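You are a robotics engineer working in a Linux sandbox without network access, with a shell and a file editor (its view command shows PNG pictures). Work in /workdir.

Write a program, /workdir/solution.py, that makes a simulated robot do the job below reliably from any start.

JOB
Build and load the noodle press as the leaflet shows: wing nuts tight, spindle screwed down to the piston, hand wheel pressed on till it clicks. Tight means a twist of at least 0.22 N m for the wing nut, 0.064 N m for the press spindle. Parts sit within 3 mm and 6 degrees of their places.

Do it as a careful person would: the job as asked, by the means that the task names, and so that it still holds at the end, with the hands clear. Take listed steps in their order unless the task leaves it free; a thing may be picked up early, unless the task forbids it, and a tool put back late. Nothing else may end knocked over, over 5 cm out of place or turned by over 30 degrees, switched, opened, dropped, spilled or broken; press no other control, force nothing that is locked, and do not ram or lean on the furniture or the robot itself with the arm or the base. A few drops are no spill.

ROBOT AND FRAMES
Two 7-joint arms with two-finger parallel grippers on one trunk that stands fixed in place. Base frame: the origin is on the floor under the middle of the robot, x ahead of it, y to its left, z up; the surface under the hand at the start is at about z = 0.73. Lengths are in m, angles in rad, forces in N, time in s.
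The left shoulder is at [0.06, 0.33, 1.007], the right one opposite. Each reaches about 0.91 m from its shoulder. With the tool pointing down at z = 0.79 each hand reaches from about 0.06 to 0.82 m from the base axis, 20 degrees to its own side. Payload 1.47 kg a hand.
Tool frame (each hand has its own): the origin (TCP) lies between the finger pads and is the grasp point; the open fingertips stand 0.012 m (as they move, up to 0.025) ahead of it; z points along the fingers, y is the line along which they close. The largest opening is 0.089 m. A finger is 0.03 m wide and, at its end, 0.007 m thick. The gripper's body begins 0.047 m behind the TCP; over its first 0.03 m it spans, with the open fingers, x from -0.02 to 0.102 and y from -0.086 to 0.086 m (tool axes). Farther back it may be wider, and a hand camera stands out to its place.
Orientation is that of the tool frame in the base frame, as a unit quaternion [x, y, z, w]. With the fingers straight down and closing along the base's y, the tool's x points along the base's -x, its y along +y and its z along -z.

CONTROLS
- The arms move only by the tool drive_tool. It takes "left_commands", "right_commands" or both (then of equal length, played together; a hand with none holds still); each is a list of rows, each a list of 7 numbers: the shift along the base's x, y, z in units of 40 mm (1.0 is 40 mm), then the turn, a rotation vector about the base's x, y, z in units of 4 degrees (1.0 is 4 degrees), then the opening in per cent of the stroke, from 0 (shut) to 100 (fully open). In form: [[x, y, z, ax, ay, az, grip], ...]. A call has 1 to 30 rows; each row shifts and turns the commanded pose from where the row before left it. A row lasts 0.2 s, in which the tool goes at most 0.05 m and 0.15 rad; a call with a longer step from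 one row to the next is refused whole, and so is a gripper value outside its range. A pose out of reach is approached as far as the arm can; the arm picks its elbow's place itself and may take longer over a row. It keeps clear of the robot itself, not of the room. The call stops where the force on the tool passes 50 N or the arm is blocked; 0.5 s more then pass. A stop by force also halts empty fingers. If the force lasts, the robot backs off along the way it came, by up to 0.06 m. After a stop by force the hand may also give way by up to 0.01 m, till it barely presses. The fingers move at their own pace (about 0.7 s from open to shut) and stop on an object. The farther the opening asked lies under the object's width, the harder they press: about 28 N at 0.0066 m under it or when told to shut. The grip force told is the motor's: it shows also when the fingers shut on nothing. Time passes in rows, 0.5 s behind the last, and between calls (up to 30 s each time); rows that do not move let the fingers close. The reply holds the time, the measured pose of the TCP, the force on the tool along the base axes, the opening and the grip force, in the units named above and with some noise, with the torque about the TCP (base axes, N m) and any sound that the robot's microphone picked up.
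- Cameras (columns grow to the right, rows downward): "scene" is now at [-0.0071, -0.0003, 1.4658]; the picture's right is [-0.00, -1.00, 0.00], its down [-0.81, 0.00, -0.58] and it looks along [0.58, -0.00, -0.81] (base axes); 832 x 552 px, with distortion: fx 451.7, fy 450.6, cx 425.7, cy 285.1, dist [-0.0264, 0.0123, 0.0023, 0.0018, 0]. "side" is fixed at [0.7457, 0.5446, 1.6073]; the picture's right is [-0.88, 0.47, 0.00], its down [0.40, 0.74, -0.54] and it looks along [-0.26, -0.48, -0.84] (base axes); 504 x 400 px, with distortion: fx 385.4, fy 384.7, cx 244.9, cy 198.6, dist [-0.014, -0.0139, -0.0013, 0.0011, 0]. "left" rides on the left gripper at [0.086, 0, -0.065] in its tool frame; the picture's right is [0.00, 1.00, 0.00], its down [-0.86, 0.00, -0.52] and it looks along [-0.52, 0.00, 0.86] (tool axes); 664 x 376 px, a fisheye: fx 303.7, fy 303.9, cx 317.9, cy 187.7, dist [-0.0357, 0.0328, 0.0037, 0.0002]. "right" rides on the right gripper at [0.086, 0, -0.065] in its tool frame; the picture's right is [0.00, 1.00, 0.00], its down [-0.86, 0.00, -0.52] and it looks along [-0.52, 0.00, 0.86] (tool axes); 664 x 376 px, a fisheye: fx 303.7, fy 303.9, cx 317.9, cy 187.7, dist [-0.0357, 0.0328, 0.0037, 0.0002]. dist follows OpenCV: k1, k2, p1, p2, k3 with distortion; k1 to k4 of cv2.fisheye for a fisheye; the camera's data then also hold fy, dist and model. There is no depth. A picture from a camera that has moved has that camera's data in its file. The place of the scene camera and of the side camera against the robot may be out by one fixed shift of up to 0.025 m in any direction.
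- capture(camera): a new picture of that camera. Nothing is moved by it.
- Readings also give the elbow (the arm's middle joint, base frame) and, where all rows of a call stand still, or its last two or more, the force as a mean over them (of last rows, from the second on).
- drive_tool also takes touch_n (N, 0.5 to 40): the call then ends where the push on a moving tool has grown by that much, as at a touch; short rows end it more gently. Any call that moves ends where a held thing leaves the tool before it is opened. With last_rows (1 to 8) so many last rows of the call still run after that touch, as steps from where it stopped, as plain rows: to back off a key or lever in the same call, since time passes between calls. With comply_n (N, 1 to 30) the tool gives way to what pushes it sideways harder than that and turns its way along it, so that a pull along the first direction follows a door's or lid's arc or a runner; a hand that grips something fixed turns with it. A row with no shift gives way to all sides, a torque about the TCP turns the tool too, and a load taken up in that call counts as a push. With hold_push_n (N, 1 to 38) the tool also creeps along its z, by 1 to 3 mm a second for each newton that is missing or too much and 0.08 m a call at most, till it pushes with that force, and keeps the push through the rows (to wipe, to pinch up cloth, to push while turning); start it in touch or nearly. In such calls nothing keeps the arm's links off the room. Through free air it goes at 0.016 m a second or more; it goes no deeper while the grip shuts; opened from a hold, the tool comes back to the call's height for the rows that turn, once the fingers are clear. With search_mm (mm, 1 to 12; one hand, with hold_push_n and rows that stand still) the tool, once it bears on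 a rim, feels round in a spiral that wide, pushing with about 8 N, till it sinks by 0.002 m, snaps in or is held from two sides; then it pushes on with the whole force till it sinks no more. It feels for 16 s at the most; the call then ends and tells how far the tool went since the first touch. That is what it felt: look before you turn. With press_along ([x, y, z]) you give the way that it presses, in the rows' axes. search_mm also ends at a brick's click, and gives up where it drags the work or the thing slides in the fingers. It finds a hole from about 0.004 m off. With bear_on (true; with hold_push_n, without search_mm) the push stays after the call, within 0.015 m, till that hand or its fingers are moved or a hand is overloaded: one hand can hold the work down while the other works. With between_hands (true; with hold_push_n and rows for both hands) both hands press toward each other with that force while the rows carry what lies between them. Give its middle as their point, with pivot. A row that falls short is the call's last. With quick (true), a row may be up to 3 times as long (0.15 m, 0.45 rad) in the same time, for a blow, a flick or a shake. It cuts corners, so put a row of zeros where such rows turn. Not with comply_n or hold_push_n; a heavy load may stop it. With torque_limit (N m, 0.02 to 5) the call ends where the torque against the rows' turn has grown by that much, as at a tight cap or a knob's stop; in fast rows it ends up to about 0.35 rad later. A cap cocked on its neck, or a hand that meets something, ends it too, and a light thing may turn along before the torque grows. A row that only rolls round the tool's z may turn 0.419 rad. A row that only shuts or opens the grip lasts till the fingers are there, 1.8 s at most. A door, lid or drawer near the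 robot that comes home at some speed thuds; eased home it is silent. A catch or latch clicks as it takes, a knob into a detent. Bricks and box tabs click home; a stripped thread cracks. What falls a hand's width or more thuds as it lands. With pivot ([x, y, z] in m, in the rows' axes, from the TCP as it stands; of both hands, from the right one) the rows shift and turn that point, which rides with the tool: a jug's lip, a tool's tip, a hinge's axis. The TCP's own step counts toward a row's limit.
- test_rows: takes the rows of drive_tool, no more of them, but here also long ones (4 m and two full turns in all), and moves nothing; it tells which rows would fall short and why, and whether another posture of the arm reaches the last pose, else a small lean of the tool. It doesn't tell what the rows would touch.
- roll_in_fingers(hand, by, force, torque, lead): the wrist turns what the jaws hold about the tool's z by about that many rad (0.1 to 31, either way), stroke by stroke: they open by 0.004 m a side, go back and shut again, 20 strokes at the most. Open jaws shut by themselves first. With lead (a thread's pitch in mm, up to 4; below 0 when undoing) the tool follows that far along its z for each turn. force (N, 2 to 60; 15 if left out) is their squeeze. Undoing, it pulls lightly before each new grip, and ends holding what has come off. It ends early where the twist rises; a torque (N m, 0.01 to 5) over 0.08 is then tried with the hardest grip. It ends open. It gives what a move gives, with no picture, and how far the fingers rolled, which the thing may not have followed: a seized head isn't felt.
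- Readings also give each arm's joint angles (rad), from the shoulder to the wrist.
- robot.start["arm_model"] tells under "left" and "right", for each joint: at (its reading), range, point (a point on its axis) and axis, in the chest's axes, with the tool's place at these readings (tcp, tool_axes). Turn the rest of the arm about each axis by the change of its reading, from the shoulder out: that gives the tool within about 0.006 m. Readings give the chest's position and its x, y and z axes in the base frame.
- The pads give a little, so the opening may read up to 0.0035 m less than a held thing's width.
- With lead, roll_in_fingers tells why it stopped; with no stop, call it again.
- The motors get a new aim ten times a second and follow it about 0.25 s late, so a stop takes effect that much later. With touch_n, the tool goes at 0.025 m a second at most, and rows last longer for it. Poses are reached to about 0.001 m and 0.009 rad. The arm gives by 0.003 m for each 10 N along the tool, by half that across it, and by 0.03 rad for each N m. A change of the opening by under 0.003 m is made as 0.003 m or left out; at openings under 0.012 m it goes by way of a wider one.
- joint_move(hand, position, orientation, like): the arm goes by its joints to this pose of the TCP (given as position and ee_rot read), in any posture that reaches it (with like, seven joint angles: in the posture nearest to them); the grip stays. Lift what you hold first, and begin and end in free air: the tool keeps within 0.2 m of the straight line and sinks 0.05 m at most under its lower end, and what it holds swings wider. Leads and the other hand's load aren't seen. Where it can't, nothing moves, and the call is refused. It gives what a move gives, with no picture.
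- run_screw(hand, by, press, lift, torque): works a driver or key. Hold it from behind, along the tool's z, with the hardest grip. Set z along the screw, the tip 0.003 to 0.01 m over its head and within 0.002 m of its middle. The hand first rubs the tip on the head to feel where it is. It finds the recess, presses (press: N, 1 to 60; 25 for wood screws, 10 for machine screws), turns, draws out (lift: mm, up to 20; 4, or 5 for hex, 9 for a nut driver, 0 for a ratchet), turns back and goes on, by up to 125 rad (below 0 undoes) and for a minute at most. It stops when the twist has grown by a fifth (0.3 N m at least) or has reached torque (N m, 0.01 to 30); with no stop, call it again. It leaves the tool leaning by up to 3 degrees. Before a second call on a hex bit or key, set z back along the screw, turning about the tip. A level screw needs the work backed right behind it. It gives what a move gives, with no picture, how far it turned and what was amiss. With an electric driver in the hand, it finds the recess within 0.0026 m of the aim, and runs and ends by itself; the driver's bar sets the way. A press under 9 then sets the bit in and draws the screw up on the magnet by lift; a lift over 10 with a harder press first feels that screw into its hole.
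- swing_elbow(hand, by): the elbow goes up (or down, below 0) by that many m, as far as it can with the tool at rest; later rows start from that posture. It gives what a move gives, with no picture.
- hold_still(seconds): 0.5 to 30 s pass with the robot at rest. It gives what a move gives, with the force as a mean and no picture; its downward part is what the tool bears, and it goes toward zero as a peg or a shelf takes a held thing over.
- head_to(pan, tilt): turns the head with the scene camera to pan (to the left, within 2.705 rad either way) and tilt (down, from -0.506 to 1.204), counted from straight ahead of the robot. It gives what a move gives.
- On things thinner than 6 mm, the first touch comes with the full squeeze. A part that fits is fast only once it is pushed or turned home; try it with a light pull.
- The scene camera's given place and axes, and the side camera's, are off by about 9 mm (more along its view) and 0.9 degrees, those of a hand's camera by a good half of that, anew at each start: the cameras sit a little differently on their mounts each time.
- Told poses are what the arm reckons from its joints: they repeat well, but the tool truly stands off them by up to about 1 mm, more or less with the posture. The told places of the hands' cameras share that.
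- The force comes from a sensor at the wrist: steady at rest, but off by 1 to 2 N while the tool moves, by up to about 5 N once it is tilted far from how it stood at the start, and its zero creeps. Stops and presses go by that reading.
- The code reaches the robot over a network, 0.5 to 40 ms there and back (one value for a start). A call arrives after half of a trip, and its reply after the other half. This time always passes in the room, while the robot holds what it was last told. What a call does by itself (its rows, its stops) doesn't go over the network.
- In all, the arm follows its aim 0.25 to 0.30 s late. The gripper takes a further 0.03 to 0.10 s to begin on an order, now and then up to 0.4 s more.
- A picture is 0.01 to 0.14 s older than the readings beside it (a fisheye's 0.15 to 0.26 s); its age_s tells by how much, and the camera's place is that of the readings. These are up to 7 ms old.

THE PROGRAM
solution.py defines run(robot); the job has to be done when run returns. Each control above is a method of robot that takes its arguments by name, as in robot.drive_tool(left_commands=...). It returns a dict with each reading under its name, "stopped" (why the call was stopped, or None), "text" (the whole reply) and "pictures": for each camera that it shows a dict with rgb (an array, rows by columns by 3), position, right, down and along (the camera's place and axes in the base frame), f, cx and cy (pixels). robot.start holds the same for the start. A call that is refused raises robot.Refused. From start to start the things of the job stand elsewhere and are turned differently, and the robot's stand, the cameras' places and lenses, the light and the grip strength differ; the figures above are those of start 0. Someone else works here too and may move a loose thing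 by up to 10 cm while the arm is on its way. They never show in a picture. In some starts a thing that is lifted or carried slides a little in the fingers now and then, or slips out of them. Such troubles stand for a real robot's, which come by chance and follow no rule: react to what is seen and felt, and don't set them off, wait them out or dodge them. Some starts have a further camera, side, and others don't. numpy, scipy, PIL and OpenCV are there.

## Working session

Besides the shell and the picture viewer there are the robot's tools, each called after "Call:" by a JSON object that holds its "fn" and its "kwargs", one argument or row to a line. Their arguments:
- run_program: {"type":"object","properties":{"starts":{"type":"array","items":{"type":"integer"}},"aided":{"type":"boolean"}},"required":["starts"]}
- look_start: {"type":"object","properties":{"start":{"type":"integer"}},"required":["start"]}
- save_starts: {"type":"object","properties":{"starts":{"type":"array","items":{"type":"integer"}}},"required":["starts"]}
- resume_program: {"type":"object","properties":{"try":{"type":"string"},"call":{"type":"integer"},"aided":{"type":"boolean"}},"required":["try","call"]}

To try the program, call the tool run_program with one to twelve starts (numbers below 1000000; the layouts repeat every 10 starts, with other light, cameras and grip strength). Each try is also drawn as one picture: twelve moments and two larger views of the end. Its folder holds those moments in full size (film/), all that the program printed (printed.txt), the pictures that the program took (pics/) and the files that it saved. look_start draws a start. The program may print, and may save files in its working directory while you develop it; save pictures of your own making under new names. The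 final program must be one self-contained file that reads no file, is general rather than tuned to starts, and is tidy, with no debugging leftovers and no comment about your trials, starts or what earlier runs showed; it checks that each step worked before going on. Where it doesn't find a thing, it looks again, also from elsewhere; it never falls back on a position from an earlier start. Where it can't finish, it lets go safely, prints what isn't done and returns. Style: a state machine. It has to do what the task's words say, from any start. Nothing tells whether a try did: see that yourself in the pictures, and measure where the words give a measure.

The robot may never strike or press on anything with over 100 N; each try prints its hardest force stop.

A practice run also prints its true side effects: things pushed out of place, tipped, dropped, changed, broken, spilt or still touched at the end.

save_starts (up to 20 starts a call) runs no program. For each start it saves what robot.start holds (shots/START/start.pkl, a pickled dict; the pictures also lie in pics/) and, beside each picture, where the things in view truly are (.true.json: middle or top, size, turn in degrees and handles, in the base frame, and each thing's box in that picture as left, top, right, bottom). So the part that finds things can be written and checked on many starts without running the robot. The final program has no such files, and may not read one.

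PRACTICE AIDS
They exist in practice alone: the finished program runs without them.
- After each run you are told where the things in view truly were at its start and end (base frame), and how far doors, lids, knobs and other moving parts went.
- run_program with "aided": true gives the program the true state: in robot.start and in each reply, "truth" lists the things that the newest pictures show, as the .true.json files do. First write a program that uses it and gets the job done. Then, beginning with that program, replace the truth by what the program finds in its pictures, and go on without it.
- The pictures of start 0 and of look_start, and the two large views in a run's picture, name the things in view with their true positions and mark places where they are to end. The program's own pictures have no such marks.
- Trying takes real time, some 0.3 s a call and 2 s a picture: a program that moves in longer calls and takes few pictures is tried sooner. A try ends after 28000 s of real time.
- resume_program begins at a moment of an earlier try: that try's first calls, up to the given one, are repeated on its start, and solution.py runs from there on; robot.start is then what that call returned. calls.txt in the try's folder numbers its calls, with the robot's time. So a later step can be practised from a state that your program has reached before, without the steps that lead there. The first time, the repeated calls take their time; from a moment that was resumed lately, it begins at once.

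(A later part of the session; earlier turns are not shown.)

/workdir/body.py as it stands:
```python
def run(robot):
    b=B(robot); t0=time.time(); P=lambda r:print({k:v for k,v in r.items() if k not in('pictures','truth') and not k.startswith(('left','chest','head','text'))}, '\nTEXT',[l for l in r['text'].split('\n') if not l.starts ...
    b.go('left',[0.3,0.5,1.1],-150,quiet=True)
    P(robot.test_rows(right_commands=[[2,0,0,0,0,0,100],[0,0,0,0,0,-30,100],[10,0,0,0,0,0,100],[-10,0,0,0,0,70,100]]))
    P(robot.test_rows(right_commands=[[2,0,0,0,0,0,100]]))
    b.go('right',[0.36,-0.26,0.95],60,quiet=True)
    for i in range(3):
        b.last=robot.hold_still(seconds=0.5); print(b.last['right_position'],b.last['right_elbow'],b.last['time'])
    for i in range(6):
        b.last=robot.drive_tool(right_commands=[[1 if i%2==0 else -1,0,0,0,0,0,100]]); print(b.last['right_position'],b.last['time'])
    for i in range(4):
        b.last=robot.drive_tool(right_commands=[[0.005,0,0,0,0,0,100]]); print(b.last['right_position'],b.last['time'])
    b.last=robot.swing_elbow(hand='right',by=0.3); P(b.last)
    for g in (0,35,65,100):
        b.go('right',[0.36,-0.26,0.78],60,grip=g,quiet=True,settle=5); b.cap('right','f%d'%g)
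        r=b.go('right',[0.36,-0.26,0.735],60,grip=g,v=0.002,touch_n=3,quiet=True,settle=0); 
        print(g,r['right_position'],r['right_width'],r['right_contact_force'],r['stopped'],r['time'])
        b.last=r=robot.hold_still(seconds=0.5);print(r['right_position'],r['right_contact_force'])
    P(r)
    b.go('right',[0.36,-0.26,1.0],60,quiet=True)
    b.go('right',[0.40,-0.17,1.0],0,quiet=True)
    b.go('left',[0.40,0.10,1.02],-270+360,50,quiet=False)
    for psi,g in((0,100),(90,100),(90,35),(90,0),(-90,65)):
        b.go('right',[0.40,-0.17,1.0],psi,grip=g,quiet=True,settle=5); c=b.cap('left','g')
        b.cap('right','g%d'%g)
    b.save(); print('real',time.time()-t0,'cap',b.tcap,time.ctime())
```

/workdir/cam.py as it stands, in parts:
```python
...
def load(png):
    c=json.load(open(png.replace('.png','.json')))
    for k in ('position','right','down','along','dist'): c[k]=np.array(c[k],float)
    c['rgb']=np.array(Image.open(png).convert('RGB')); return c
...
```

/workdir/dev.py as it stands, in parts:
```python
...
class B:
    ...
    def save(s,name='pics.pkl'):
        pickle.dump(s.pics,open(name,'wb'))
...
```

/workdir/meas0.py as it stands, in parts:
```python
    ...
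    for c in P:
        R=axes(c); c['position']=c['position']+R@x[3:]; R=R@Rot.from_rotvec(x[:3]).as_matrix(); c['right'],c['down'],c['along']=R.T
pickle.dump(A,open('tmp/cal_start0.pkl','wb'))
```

View /workdir/tmp/a.png

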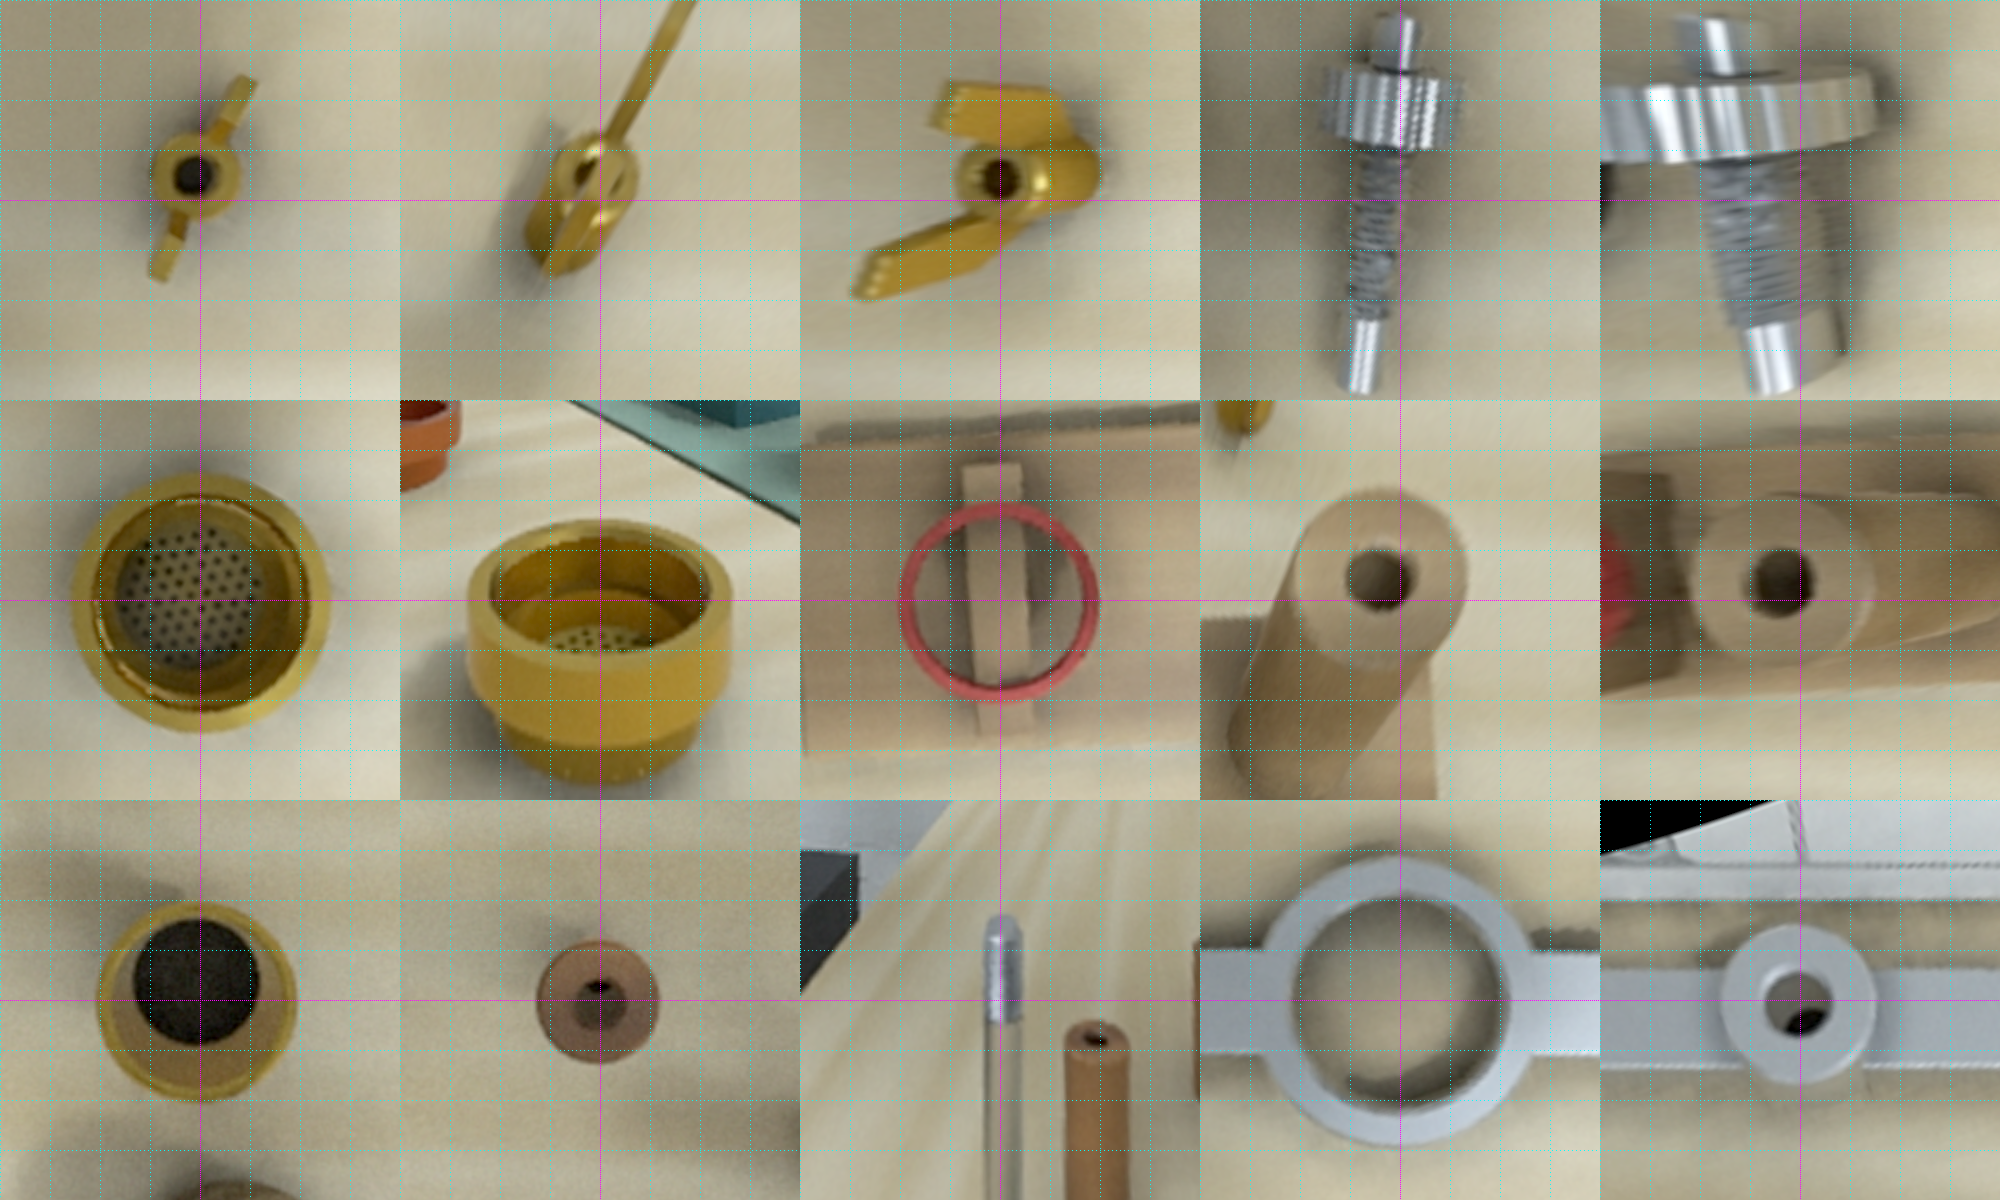

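```bash
cd /workdir; mkdir -p src; cat > src/10_geometry.py <<'EOF'
# ---------------------------------------------------------------- geometry

UP = np.array([0.0, 0.0, 1.0])
SKIN_STEP = 0.004
EDGE_STEP = 0.003
GRAZE = 0.0003


def frame(position=(0, 0, 0), rotation=None):
    pose = np.eye(4)
    pose[:3, 3] = position
    if rotation is not None:
        pose[:3, :3] = rotation
    return pose


def turn(axes, *degrees):
    return frame(rotation=Rotation.from_euler(axes, np.squeeze(degrees), degrees=True).as_matrix())


def standing(x, y, z, yaw=0.0):
    return frame((x, y, z)) @ turn("z", yaw)


def carry(pose, points):
    return np.asarray(points) @ pose[:3, :3].T + pose[:3, 3]


def shifted(pose, shift):
    return frame(shift) @ pose


def twisted(pose, twist):
    """The pose shifted by twist[:3] and turned about its own origin by twist[3:]."""
    return frame(pose[:3, 3] + twist[:3], Rotation.from_rotvec(twist[3:]).as_matrix() @ pose[:3, :3])


def yaw_of(pose):
    """Heading of the x axis in degrees, taken from the y axis so that a lean does not disturb it."""
    return np.degrees(np.arctan2(-pose[0, 1], pose[1, 1]))


def tilt_of(pose):
    return np.degrees(np.arccos(np.clip(pose[2, 2], -1, 1)))


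def gap(a, b):
    return float(np.linalg.norm(a[:3, 3] - b[:3, 3]))


def wrapped(degrees, period=360.0):
    return (degrees + period / 2) % period - period / 2


def spaced(low, high, step):
    return np.linspace(low, high, max(2, int(np.ceil(abs(high - low) / step)) + 1))


def grid(*axes):
    return np.stack(np.meshgrid(*axes, indexing="ij"), -1).reshape(-1, len(axes))


def segment(a, b):
    """Points inside the line from a to b, each with the line's direction."""
    a, b = np.asarray(a, float), np.asarray(b, float)
    length = np.linalg.norm(b - a)
    count = max(1, int(length / EDGE_STEP))
    along = (np.arange(count)[:, None] + 0.5) / count
    return np.hstack([a + along * (b - a), np.tile((b - a) / length, (count, 1))])


class Tube:
    """An upright cylinder with an optional bore."""

    def __init__(self, colour, outer, inner, low, high, x=0.0, y=0.0, drawn=True):
        self.colour, self.outer, self.inner, self.low, self.high = colour, outer, inner, low, high
        self.centre, self.drawn = np.array([x, y, 0.0]), drawn

    def circle(self, radius, z, step):
        count = max(16, int(2 * np.pi * radius / step))
        angle = np.arange(count) * 2 * np.pi / count
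        cos, sin = np.cos(angle), np.sin(angle)
        return np.column_stack([self.centre[0] + radius * cos, self.centre[1] + radius * sin, z + 0 * cos,
                                -sin, cos, 0 * cos])

    def edges(self):
        radii = [self.outer, self.inner] if self.inner else [self.outer]
        return np.vstack([self.circle(r, z, EDGE_STEP) for r in radii for z in (self.low, self.high)])

    def outline(self, eye):
        away = eye[:2] - self.centre[:2]
        distance = np.linalg.norm(away)
        if distance < 1.5 * self.outer:
            return []
        angles = np.arctan2(away[1], away[0]) + np.arccos(self.outer / distance) * np.array([-1, 1])
        feet = [self.centre + self.outer * np.array([np.cos(a), np.sin(a), 0]) for a in angles]
        return [segment(foot + self.low * UP, foot + self.high * UP) for foot in feet]

    def skin(self):
        walls = [(r, z) for r in (self.outer, self.inner) if r for z in spaced(self.low, self.high, SKIN_STEP)]
        ends = [(r, z) for r in spaced(self.inner, self.outer, SKIN_STEP) for z in (self.low, self.high)]
        return np.vstack([self.circle(r, z, SKIN_STEP)[:, :3] for r, z in sorted(set(walls + ends))])

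    def holds(self, points, margin=0.0):
        radius = np.linalg.norm(points[:, :2] - self.centre[:2], axis=1)
        return ((radius < self.outer + margin) & (radius >= self.inner - margin * bool(self.inner))
                & (points[:, 2] > self.low - margin) & (points[:, 2] < self.high + margin))

    def blocks(self, start, ray):
        start = start - self.centre
        a = (ray[:, :2] ** 2).sum(1) + 1e-12
        b = (start[:, :2] * ray[:, :2]).sum(1)
        c = (start[:, :2] ** 2).sum(1)

        def within(radius):
            root = np.sqrt(np.maximum(b * b - a * (c - radius * radius), 0))
            return (-b - root) / a, (-b + root) / a

        ends = (np.array([[self.low + GRAZE], [self.high - GRAZE]]) - start[:, 2]) / (ray[:, 2] + 1e-12)
        enter, leave = within(self.outer - GRAZE)
        enter = np.maximum(np.maximum(enter, ends.min(0)), 0)
        leave = np.minimum(np.minimum(leave, ends.max(0)), 1)
        if not self.inner:
            return leave > enter
        bore_in, bore_out = within(self.inner + GRAZE)
        return (leave > enter) & ((enter < bore_in) | (leave > bore_out))


class Prism:
    """A convex outline in the x-z plane, drawn out along y."""

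    def __init__(self, colour, corners, y_low, y_high, drawn=True):
        self.colour, self.drawn = colour, drawn
        self.sides = (min(y_low, y_high), max(y_low, y_high))
        self.corners = np.array(corners, float)
        self.spans = list(zip(self.corners, np.roll(self.corners, -1, 0)))
        planes = [[0, -1, 0, self.sides[0]], [0, 1, 0, -self.sides[1]]]
        for a, b in self.spans:
            normal = np.array([b[1] - a[1], a[0] - b[0]]) / np.linalg.norm(b - a)
            normal *= np.sign(normal @ (a - self.corners.mean(0)))
            planes.append([normal[0], 0, normal[1], -normal @ a])
        self.planes = np.array(planes)

    def edges(self):
        lines = [segment((a[0], y, a[1]), (b[0], y, b[1])) for a, b in self.spans for y in self.sides]
        return np.vstack(lines + [segment((x, self.sides[0], z), (x, self.sides[1], z)) for x, z in self.corners])

    def outline(self, eye):
        return []

    def skin(self):
        low, high = self.corners.min(0), self.corners.max(0)
        ends = grid(spaced(low[0], high[0], SKIN_STEP), self.sides, spaced(low[1], high[1], SKIN_STEP))
        rim = np.vstack([a + spaced(0, 1, SKIN_STEP / np.linalg.norm(b - a))[1:, None] * (b - a) for a, b in self.spans])
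        walls = [np.insert(rim, 1, y, axis=1) for y in spaced(*self.sides, SKIN_STEP)[1:-1]]
        return np.vstack([ends[self.holds(ends, 1e-6)], *walls])

    def holds(self, points, margin=0.0):
        return (points @ self.planes[:, :3].T + self.planes[:, 3] < margin).all(1)

    def blocks(self, start, ray):
        speed = ray @ self.planes[:, :3].T + 1e-12
        cross = -(start @ self.planes[:, :3].T + self.planes[:, 3] + GRAZE) / speed
        return np.where(speed > 0, cross, 1).min(1) > np.where(speed < 0, cross, 0).max(1)


def box(colour, xs, ys, zs, drawn=True):
    return Prism(colour, [(xs[0], zs[0]), (xs[1], zs[0]), (xs[1], zs[1]), (xs[0], zs[1])], *ys, drawn)


class Shape:
    """A rigid union of solids, with the edges that a camera can see on it and points all over its surface."""

    def __init__(self, *solids):
        self.solids = solids
        skins = [solid.skin() for solid in solids]
        skins = [skin[~self.buried(skin, solid, -1e-4)] for solid, skin in zip(solids, skins)]
        self.skin = np.vstack(skins)
        self.colours = np.concatenate([[solid.colour] * len(skin) for solid, skin in zip(solids, skins)])
        self.low, self.high = self.skin.min(0), self.skin.max(0)
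        self.middle = (self.low + self.high) / 2
        self.radius = np.linalg.norm(self.skin - self.middle, axis=1).max()

    @functools.cached_property
    def fixed_edges(self):
        return np.vstack([self.exposed(solid, solid.edges()) for solid in self.solids if solid.drawn])

    def buried(self, points, own, margin):
        return np.any([np.zeros(len(points), bool)] + [s.holds(points, margin) for s in self.solids if s is not own], 0)

    def exposed(self, solid, edges):
        return edges[~self.buried(edges[:, :3], solid, 1e-4)]

    def edges(self, eye):
        outlines = [self.exposed(s, line) for s in self.solids if s.drawn for line in s.outline(eye)]
        return np.vstack([self.fixed_edges, *outlines])

    def holds(self, points, margin=0.0):
        return self.buried(points, None, margin)

    def hides(self, pose, points, eye):
        """Which of the points this shape, standing at the pose, hides from the eye."""
        rays = eye - points
        to_middle = carry(pose, self.middle) - points
        along = np.clip((to_middle * rays).sum(1) / (rays * rays).sum(1), 0, 1)
        near = np.linalg.norm(to_middle - along[:, None] * rays, axis=1) < self.radius
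        if near.any():
            start, ray = carry(np.linalg.inv(pose), points[near]), rays[near] @ pose[:3, :3]
            near[near] = np.any([solid.blocks(start, ray) for solid in self.solids], 0)
        return near


EOF
cat > src/20_parts.py <<'EOF'
# ---------------------------------------------------------------- the parts and the hand

TABLE = 0.730
PLATE = 0.014
ROD_X, ROD_Y, ROD_TOP = 0.096, 0.015, 0.176
DIE_X, DIE_Y = 0.089, -0.035
EYE = 0.012
SIDES = (-1, 1)


def die(colour):
    return Shape(Tube(colour, 0.026, 0.021, 0.010, 0.024), Tube(colour, 0.0205, 0.017, 0, 0.0099),
                 Tube(colour, 0.021, 0.017, 0.010, 0.013, drawn=False), Tube("dark", 0.017, 0, 0, 0.003, drawn=False))


def cross_piece(outer, inner, height):
    """The yoke or the bridge: a middle ring with a bar and an eye on either side."""
    bars = [box("steel", (side * (outer - 0.004), side * 0.086), (-0.010, 0.010), (0, EYE)) for side in SIDES]
    eyes = [Tube("steel", 0.014, 0.0055, 0, EYE, x=side * ROD_X) for side in SIDES]
    return Shape(Tube("steel", outer, inner, 0, height), *bars, *eyes)


def wing(side):
    corners = [(0.008, 0.002), (0.0205, 0.009), (0.021, 0.022), (0.012, 0.022), (0.008, 0.010)]
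    return Prism("brass", [(side * x, z) for x, z in corners], -0.002, 0.002)


SHAPES = {
    "base": Shape(box("green", (-0.125, 0.125), (-0.065, 0.065), (0, PLATE)),
                  Tube("green", 0.041, 0.038, PLATE, PLATE + 0.003, y=ROD_Y),
                  *[Tube("green", 0.025, 0.022, PLATE, PLATE + 0.003, side * DIE_X, DIE_Y) for side in SIDES],
                  *[Tube("mirror", 0.004, 0, PLATE, ROD_TOP, side * ROD_X, ROD_Y) for side in SIDES]),
    "stand": Shape(box("beech", (-0.075, 0.075), (-0.035, 0.035), (0, 0.010)),
                   box("beech", (-0.0455, -0.0345), (-0.028, 0.028), (0.010, 0.020)),
                   Tube("beech", 0.0175, 0.0065, 0.010, 0.042, x=0.045)),
    "bowl": Shape(Tube("blue", 0.045, 0.042, 0.026, 0.029), Tube("white", 0.043, 0.040, 0.016, 0.0259, drawn=False),
                  Tube("white", 0.040, 0.037, 0.003, 0.016, drawn=False), Tube("white", 0.037, 0, 0, 0.003, drawn=False)),
    "sieve": Shape(Tube("bamboo", 0.0295, 0.0265, 0, 0.038), Tube("dark", 0.0264, 0, 0.001, 0.003, drawn=False)),
    "short pillar": Shape(Tube("walnut", 0.0123, 0.0052, 0, 0.050)),
    "long pillar": Shape(Tube("walnut", 0.0123, 0.0052, 0, 0.070)),
    "yoke": cross_piece(0.029, 0.0215, EYE),
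    "bridge": cross_piece(0.016, 0.0068, 0.020),
    "brass die": die("brass"),
    "copper die": die("copper"),
    "black die": die("black"),
    "seal": Shape(Tube("red", 0.020, 0.017, 0, 0.004)),
    "barrel": Shape(Tube("brass", 0.020, 0.0175, 0, 0.050)),
    "dough": Shape(Tube("white", 0.016, 0, 0, 0.048)),
    "piston": Shape(Tube("walnut", 0.0165, 0, 0, 0.024)),
    "wing nut": Shape(Tube("brass", 0.009, 0.0043, 0, 0.010), wing(-1), wing(1)),
    "spindle": Shape(Tube("steel", 0.0045, 0, 0, 0.015), Tube("steel", 0.006, 0, 0.015, 0.048),
                     Tube("steel", 0.014, 0, 0.0481, 0.064), Tube("steel", 0.005, 0, 0.0641, 0.076)),
    "wheel": Shape(Tube("red", 0.028, 0.023, 0, 0.014), Tube("red", 0.010, 0.005, 0, 0.014),
                   Tube("dark", 0.0229, 0.0101, 0.001, 0.008, drawn=False)),
}

FULL_OPENING = 0.089


def fingertip(opening):
    """How far the fingertips stand ahead of the TCP: the fingers swing on links."""
    return np.sqrt(0.055 ** 2 - (opening / 2 - 0.009) ** 2) - 0.0296


@functools.cache
def hand_shape(opening_mm):
    half, tip = opening_mm / 2000, fingertip(opening_mm / 1000)
    knuckle = np.interp(half, (0, 0.0155, 0.029, 0.0445), (0.055, 0.068, 0.077, 0.087))
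    solids = [Prism("dark", [(-0.022, -0.047), (0.022, -0.047), (0.038, -0.14), (0.038, -0.17), (-0.038, -0.17),
                             (-0.038, -0.14)], -0.053, 0.053),
              box("dark", (-0.058, -0.028), (-0.018, 0.018), (-0.135, -0.087)),
              Prism("dark", [(0.076, -0.076), (0.098, -0.063), (0.113, -0.088), (0.091, -0.101)], -0.014, 0.014),
              Prism("dark", [(0.036, -0.116), (0.082, -0.089), (0.088, -0.098), (0.038, -0.129)], -0.006, 0.006)]
    for side in SIDES:
        solids += [box("dark", (-0.015, 0.015), (side * half, side * (half + 0.007)), (tip - 0.008, tip)),
                   box("dark", (-0.016, 0.016), (side * half, side * (half + 0.013)), (tip - 0.045, tip - 0.008)),
                   box("dark", (-0.015, 0.015), (side * half, side * (half + 0.026)), (tip - 0.066, tip - 0.042)),
                   box("dark", (-0.009, 0.009), (side * (half + 0.02), side * knuckle), (tip - 0.092, tip - 0.056))]
    return Shape(*solids)


EOF
cat > src/00_head.py <<'EOF'
"""Builds and loads the noodle press as its leaflet shows."""

import functools
import itertools
from dataclasses import dataclass, field, replace

import cv2
import numpy as np
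from scipy.optimize import least_squares
from scipy.spatial import cKDTree
from scipy.spatial.transform import Rotation

EOF
cat > src/30_view.py <<'EOF'
# ---------------------------------------------------------------- pictures

def sampled(image, pixels):
    flat = pixels.reshape(-1, 2).astype(np.float32)
    padded = np.resize(flat, (-(-len(flat) // 1024), 1024, 2))
    values = cv2.remap(image, padded, None, cv2.INTER_LINEAR, borderMode=cv2.BORDER_REPLICATE)
    return values.reshape(-1, *image.shape[2:])[:len(flat)].reshape(*pixels.shape[:-1], *image.shape[2:])


class View:
    """One picture of a hand camera, with the hand's pose and opening when it was taken."""

    def __init__(self, picture, tool, opening, mount):
        axes = np.column_stack([picture["right"], picture["down"], picture["along"]])
        self.told = frame(picture["position"], Rotation.from_matrix(axes).as_matrix())
        self.pose = self.told @ mount
        self.tool, self.opening = tool, opening
        self.focal = np.array([picture["f"], picture["fy"]])
        self.centre = np.array([picture["cx"], picture["cy"]])
        self.lens = np.r_[np.asarray(picture["dist"])[::-1], 1.0]
        self.rgb = np.asarray(picture["rgb"])
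        self.smooth = cv2.GaussianBlur(self.rgb.astype(np.float32), (0, 0), 0.8)
        dx, dy = (cv2.Sobel(self.smooth, cv2.CV_32F, *order, scale=1 / 8) for order in ((1, 0), (0, 1)))
        self.tensor = np.dstack([(dx * dx).sum(2), (dx * dy).sum(2), (dy * dy).sum(2),
                                 (0.025 * (self.smooth.mean(2) + 40)) ** 2])
        self.open_sky = self.unmasked()

    @property
    def eye(self):
        return self.pose[:3, 3]

    def project(self, points):
        local = (points - self.eye) @ self.pose[:3, :3]
        across = np.hypot(local[..., 0], local[..., 1]) + 1e-12
        angle = np.minimum(np.arctan2(across, local[..., 2]), 1.5)
        return local[..., :2] * (angle * np.polyval(self.lens, angle * angle) / across)[..., None] * self.focal + self.centre

    def rays(self, pixels):
        """Unit directions in the camera's own axes."""
        flat = (pixels - self.centre) / self.focal
        bent = np.linalg.norm(flat, axis=1) + 1e-12
        angle = bent
        for _ in range(8):
            angle = bent / np.polyval(self.lens, angle * angle)
        return np.column_stack([flat * (np.sin(angle) / bent)[:, None], np.cos(angle)])

    def unmasked(self):
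        """1 where the picture shows the room, 0 on the fingers and outside the lens's circle."""
        mask = np.zeros(self.rgb.shape[:2], np.float32)
        cv2.circle(mask, tuple(int(c) for c in self.centre), int(1.03 * self.focal[0]), 1, -1)
        mask[:2] = mask[-2:] = mask[:, :2] = mask[:, -2:] = 0
        for solid in hand_shape(round(1000 * self.opening)).solids[4:]:
            outline = cv2.convexHull(self.project(carry(self.tool, solid.edges()[:, :3])).astype(np.int32))
            cv2.fillConvexPoly(mask, outline, 0)
        return cv2.erode(mask, np.ones((5, 5)))

    def covers(self, pixels):
        return sampled(self.open_sky, pixels) > 0.99


class Edges:
    """The visible edges of a shape in one view, each with the picture's edges that lie across it."""

    def __init__(self, view, shape, pose, others, reach, held=False):
        local = shape.edges(carry(np.linalg.inv(pose), view.eye))
        points, tangents = carry(pose, local[:, :3]), local[:, 3:] @ pose[:3, :3].T
        pixels = view.project(points)
        along = view.project(points + 1e-4 * tangents) - pixels
        scale = np.linalg.norm(view.focal) / np.sqrt(2) / np.linalg.norm(points - view.eye, axis=1)
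        length = np.linalg.norm(along, axis=1)
        seen = (length > 0.25e-4 * scale) & (view.covers(pixels) | held)
        blockers = [(shape, pose), *others] + [(hand_shape(round(1000 * view.opening)), view.tool)] * held
        for blocker, where in blockers:
            seen[seen] = ~blocker.hides(where, points[seen], view.eye - 0.03 * (view.eye - pose[:3, 3]))
        self.view, self.points, self.pixels, self.scale = view, points[seen], pixels[seen], scale[seen]
        self.normals = along[seen, ::-1] * (1, -1) / length[seen, None]
        moved = np.stack([view.project(self.points + 1e-4 * axis) - self.pixels for axis in np.eye(3)], 1)
        self.slopes = (moved * self.normals[:, None]).sum(2) / 1e-4
        self.offsets, self.weights = self.crossings(int(reach * scale.max()) + 4) if seen.any() else [np.zeros((0, 6))] * 2

    def crossings(self, span):
        """Offsets (pixels) and weights of the six clearest picture edges along each normal."""
        steps = np.arange(-span, span + 1)
        xx, xy, yy, noise = np.moveaxis(
            sampled(self.view.tensor, self.pixels[:, None] + steps[:, None] * self.normals[:, None]), 2, 0)
        nx, ny = self.normals[:, :1], self.normals[:, 1:]
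        energy = np.maximum(xx * nx * nx + 2 * xy * nx * ny + yy * ny * ny, 0)
        clarity = np.maximum(2 * energy - xx - yy, 0) / (xx + yy + 3 * noise)
        before, here, after = (np.sqrt(energy[:, k:len(steps) - 2 + k]) for k in range(3))
        weights = clarity[:, 1:-1] * ((here > before) & (here >= after))
        offsets = steps[1:-1] + np.clip(0.5 * (after - before) / np.maximum(2 * here - before - after, 1e-6), -0.5, 0.5)
        best = np.argsort(-weights, axis=1)[:, :6]
        return np.take_along_axis(offsets, best, 1), np.take_along_axis(weights, best, 1)

    def jacobian(self, origin):
        """How each edge moves across itself, in pixels, as the shape shifts and turns about the origin."""
        return np.hstack([self.slopes, np.cross(self.points - origin, self.slopes)])


def agreement(offsets, weights, moves, blur):
    return weights * np.exp(-0.5 * ((offsets - moves[..., None]) / blur) ** 2)


def aligned(jacobian, offsets, weights, start, stiffness, blurs):
    """The parameters that lay the model's edges on the picture's, by soft matching with a shrinking blur."""
    step = start
    for blur in blurs:
        match = agreement(offsets, weights, jacobian @ step, blur)
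        total = match.sum(1)
        target, trust = (match * offsets).sum(1) / (total + 1e-9), total / (total + 0.15)
        step = np.linalg.solve(jacobian.T @ (jacobian * trust[:, None]) + np.diag(stiffness), jacobian.T @ (trust * target))
    return step


ON_TABLE = np.eye(6)[[0, 1, 5]]
SLIDING = np.eye(6)[:2]
FREE = np.eye(6)


def fit(shape, pose, views, freedoms, reach, others=(), held=False):
    """The pose, within reach of the given one, whose edges match the views best, and the share that match."""
    score = 0.0
    for scan in (reach, 0.0015, 0.0):
        edges = [Edges(view, shape, pose, others, scan, held) for view in views]
        offsets, weights = np.vstack([e.offsets for e in edges]), np.vstack([e.weights for e in edges])
        if len(offsets) < 12:
            return pose, 0.0
        jacobian = np.vstack([e.jacobian(pose[:3, 3]) for e in edges]) @ freedoms.T
        step = np.zeros(len(freedoms))
        if scan > 0.0015:
            pitch = max(0.0007, scan / 8)
            trials = grid(*[spaced(-scan, scan, pitch)] * 2)
            few = slice(None, None, 1 + len(offsets) // 600)
            blur = max(1.0, 0.6 * pitch * np.concatenate([e.scale for e in edges]).mean())
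            scores = agreement(offsets[few], weights[few], trials @ jacobian[few, :2].T, blur).max(2).mean(1)
            step[:2] = trials[scores.argmax()]
        stiffness = np.where(np.abs(freedoms[:, 3:]).sum(1) > 0, 1 / 0.1 ** 2, 1 / 0.003 ** 2)
        step = aligned(jacobian, offsets, weights, step, stiffness, [2.0] * 4 + [1.4] * 4 + [1.0] * 5 if scan else [0.9] * 5)
        pose = twisted(pose, step @ freedoms)
        score = float(agreement(offsets, weights, jacobian @ step, 1.0).max(1).mean())
    return pose, score


EOF
cat > vis.py <<'EOF'
import glob,pickle,json,time,sys
from PIL import Image
exec(''.join(open(f).read() for f in sorted(glob.glob('/workdir/src/*.py'))))
def mkview(c,mount=np.eye(4)):
    h=c['cam']; r=c['read']
    return View(c,frame(r[h+'_position'],Rotation.from_quat(r[h+'_ee_rot']).as_matrix()),r[h+'_width'],mount)
def crop(view,shape,pose,size=330,others=(),held=False,minhalf=0,more=()):
    px=view.project(carry(pose,shape.skin)); c=(px.min(0)+px.max(0))/2; half=max(minhalf,(px.max(0)-px.min(0)).max()/2*1.2+4)
    s=size/2/half; M=np.array([[-s,0,size/2+s*c[0]],[0,-s,size/2+s*c[1]]])
    im=cv2.warpAffine((255*(view.rgb/255)**0.75).astype(np.uint8),M,(size,size),flags=cv2.INTER_CUBIC)
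    for (sh,po,he),col in zip([(shape,pose,held)]+list(more),[(0,255,255),(255,0,255),(0,255,0)]*9):
        e=Edges(view,sh,po,others,0,he)
        for p in e.pixels@M[:,:2].T+M[:,2]: cv2.circle(im,(int(p[0]*16),int(p[1]*16)),14,col,-1,cv2.LINE_AA,4)
    return im
def sheet(ims,n,f='/workdir/tmp/a.png'):
    ims=list(ims)
    while len(ims)%n: ims.append(ims[0]*0)
    Image.fromarray(np.vstack([np.hstack(ims[k:k+n]) for k in range(0,len(ims),n)])).save(f)
def label(im,t):
    cv2.putText(im,t,(3,14),cv2.FONT_HERSHEY_SIMPLEX,0.45,(255,255,255),3); cv2.putText(im,t,(3,14),cv2.FONT_HERSHEY_SIMPLEX,0.45,(200,0,0),1); return im
EOF
cat > meas2.py <<'EOF'
from vis import *
A=pickle.load(open('tmp/cal_start0.pkl','rb')); C=A[19:]
for h in('left','right'):
    o=[Rotation.from_quat(c['read'][h+'_ee_rot']).inv().apply(c['position']-c['read'][h+'_position']) for c in C if c['cam']==h]; print(np.mean(o,0).round(4),np.std(o,0).round(4))
V=[mkview(c) for c in C]
sp=frame((0.557,-0.232,0.7345))@turn('ZY',-5,80)
L=[('base',standing(0.456,0.031,.73,1),[23,24],ON_TABLE),('stand',standing(0.720,-0.272,.73,-87),[13,16,18,15,14],ON_TABLE),('wing nut',standing(0.497,-0.164,.73,-22),[5,3,4],ON_TABLE),
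('spindle',sp,[8,7,6],FREE[:5][[0,1,2,3,4]] if 0 else FREE),('wheel',standing(0.385,-0.17,.73),[2,23,24],SLIDING),('bowl',standing(0.58,0.177,.73),[25,26],SLIDING),('sieve',standing(0.555,0.314,.73),[27,28],SLIDING),('black die',standing(0.597,-0.16,.73),[11,12],SLIDING),('yoke',standing(0.69,-0.053,.73,-90),[20,19],ON_TABLE),('bridge',standing(0.768,-0.02,.73,-90),[19,20],ON_TABLE)]
ims=[]
for n,p,ix,fr in L:
    t=time.time()
    for k in range(2): p,s=fit(SHAPES[n],p,[V[i] for i in ix],fr,0.02 if n=='wheel' and k==0 else 0.006)
    print(n,p[:3,3].round(4),round(yaw_of(p),1),round(tilt_of(p),1),round(s,2),round(time.time()-t,2))
    for i in ix[:2]: ims.append(crop(V[i],SHAPES[n],p,400))
sheet(ims,5)
EOF
python3 meas2.py
```

```text
[ 0.0822 -0.0006 -0.0612] [0.0004 0.0002 0.0001]
[ 0.0938  0.002  -0.0696] [0.0004 0.0005 0.0002]
base [0.456  0.0308 0.73  ] 0.9 0.0 0.52 0.1
stand [ 0.7194 -0.2712  0.73  ] -87.5 0.0 0.27 0.07
wing nut [ 0.4965 -0.164   0.73  ] -24.4 0.0 0.5 0.03
spindle [ 0.5572 -0.2268  0.7349] -5.6 79.8 0.32 0.04
wheel [ 0.3647 -0.1558  0.73  ] -0.0 0.0 0.06 0.04
bowl [0.5804 0.1783 0.73  ] -0.0 0.0 0.59 0.05
sieve [0.5546 0.3147 0.73  ] -0.0 0.0 0.57 0.03
black die [ 0.5977 -0.1598  0.73  ] -0.0 0.0 0.48 0.03
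yoke [ 0.6895 -0.0526  0.73  ] -90.5 0.0 0.55 0.04
bridge [ 0.7674 -0.0192  0.73  ] -90.0 0.0 0.47 0.04
```

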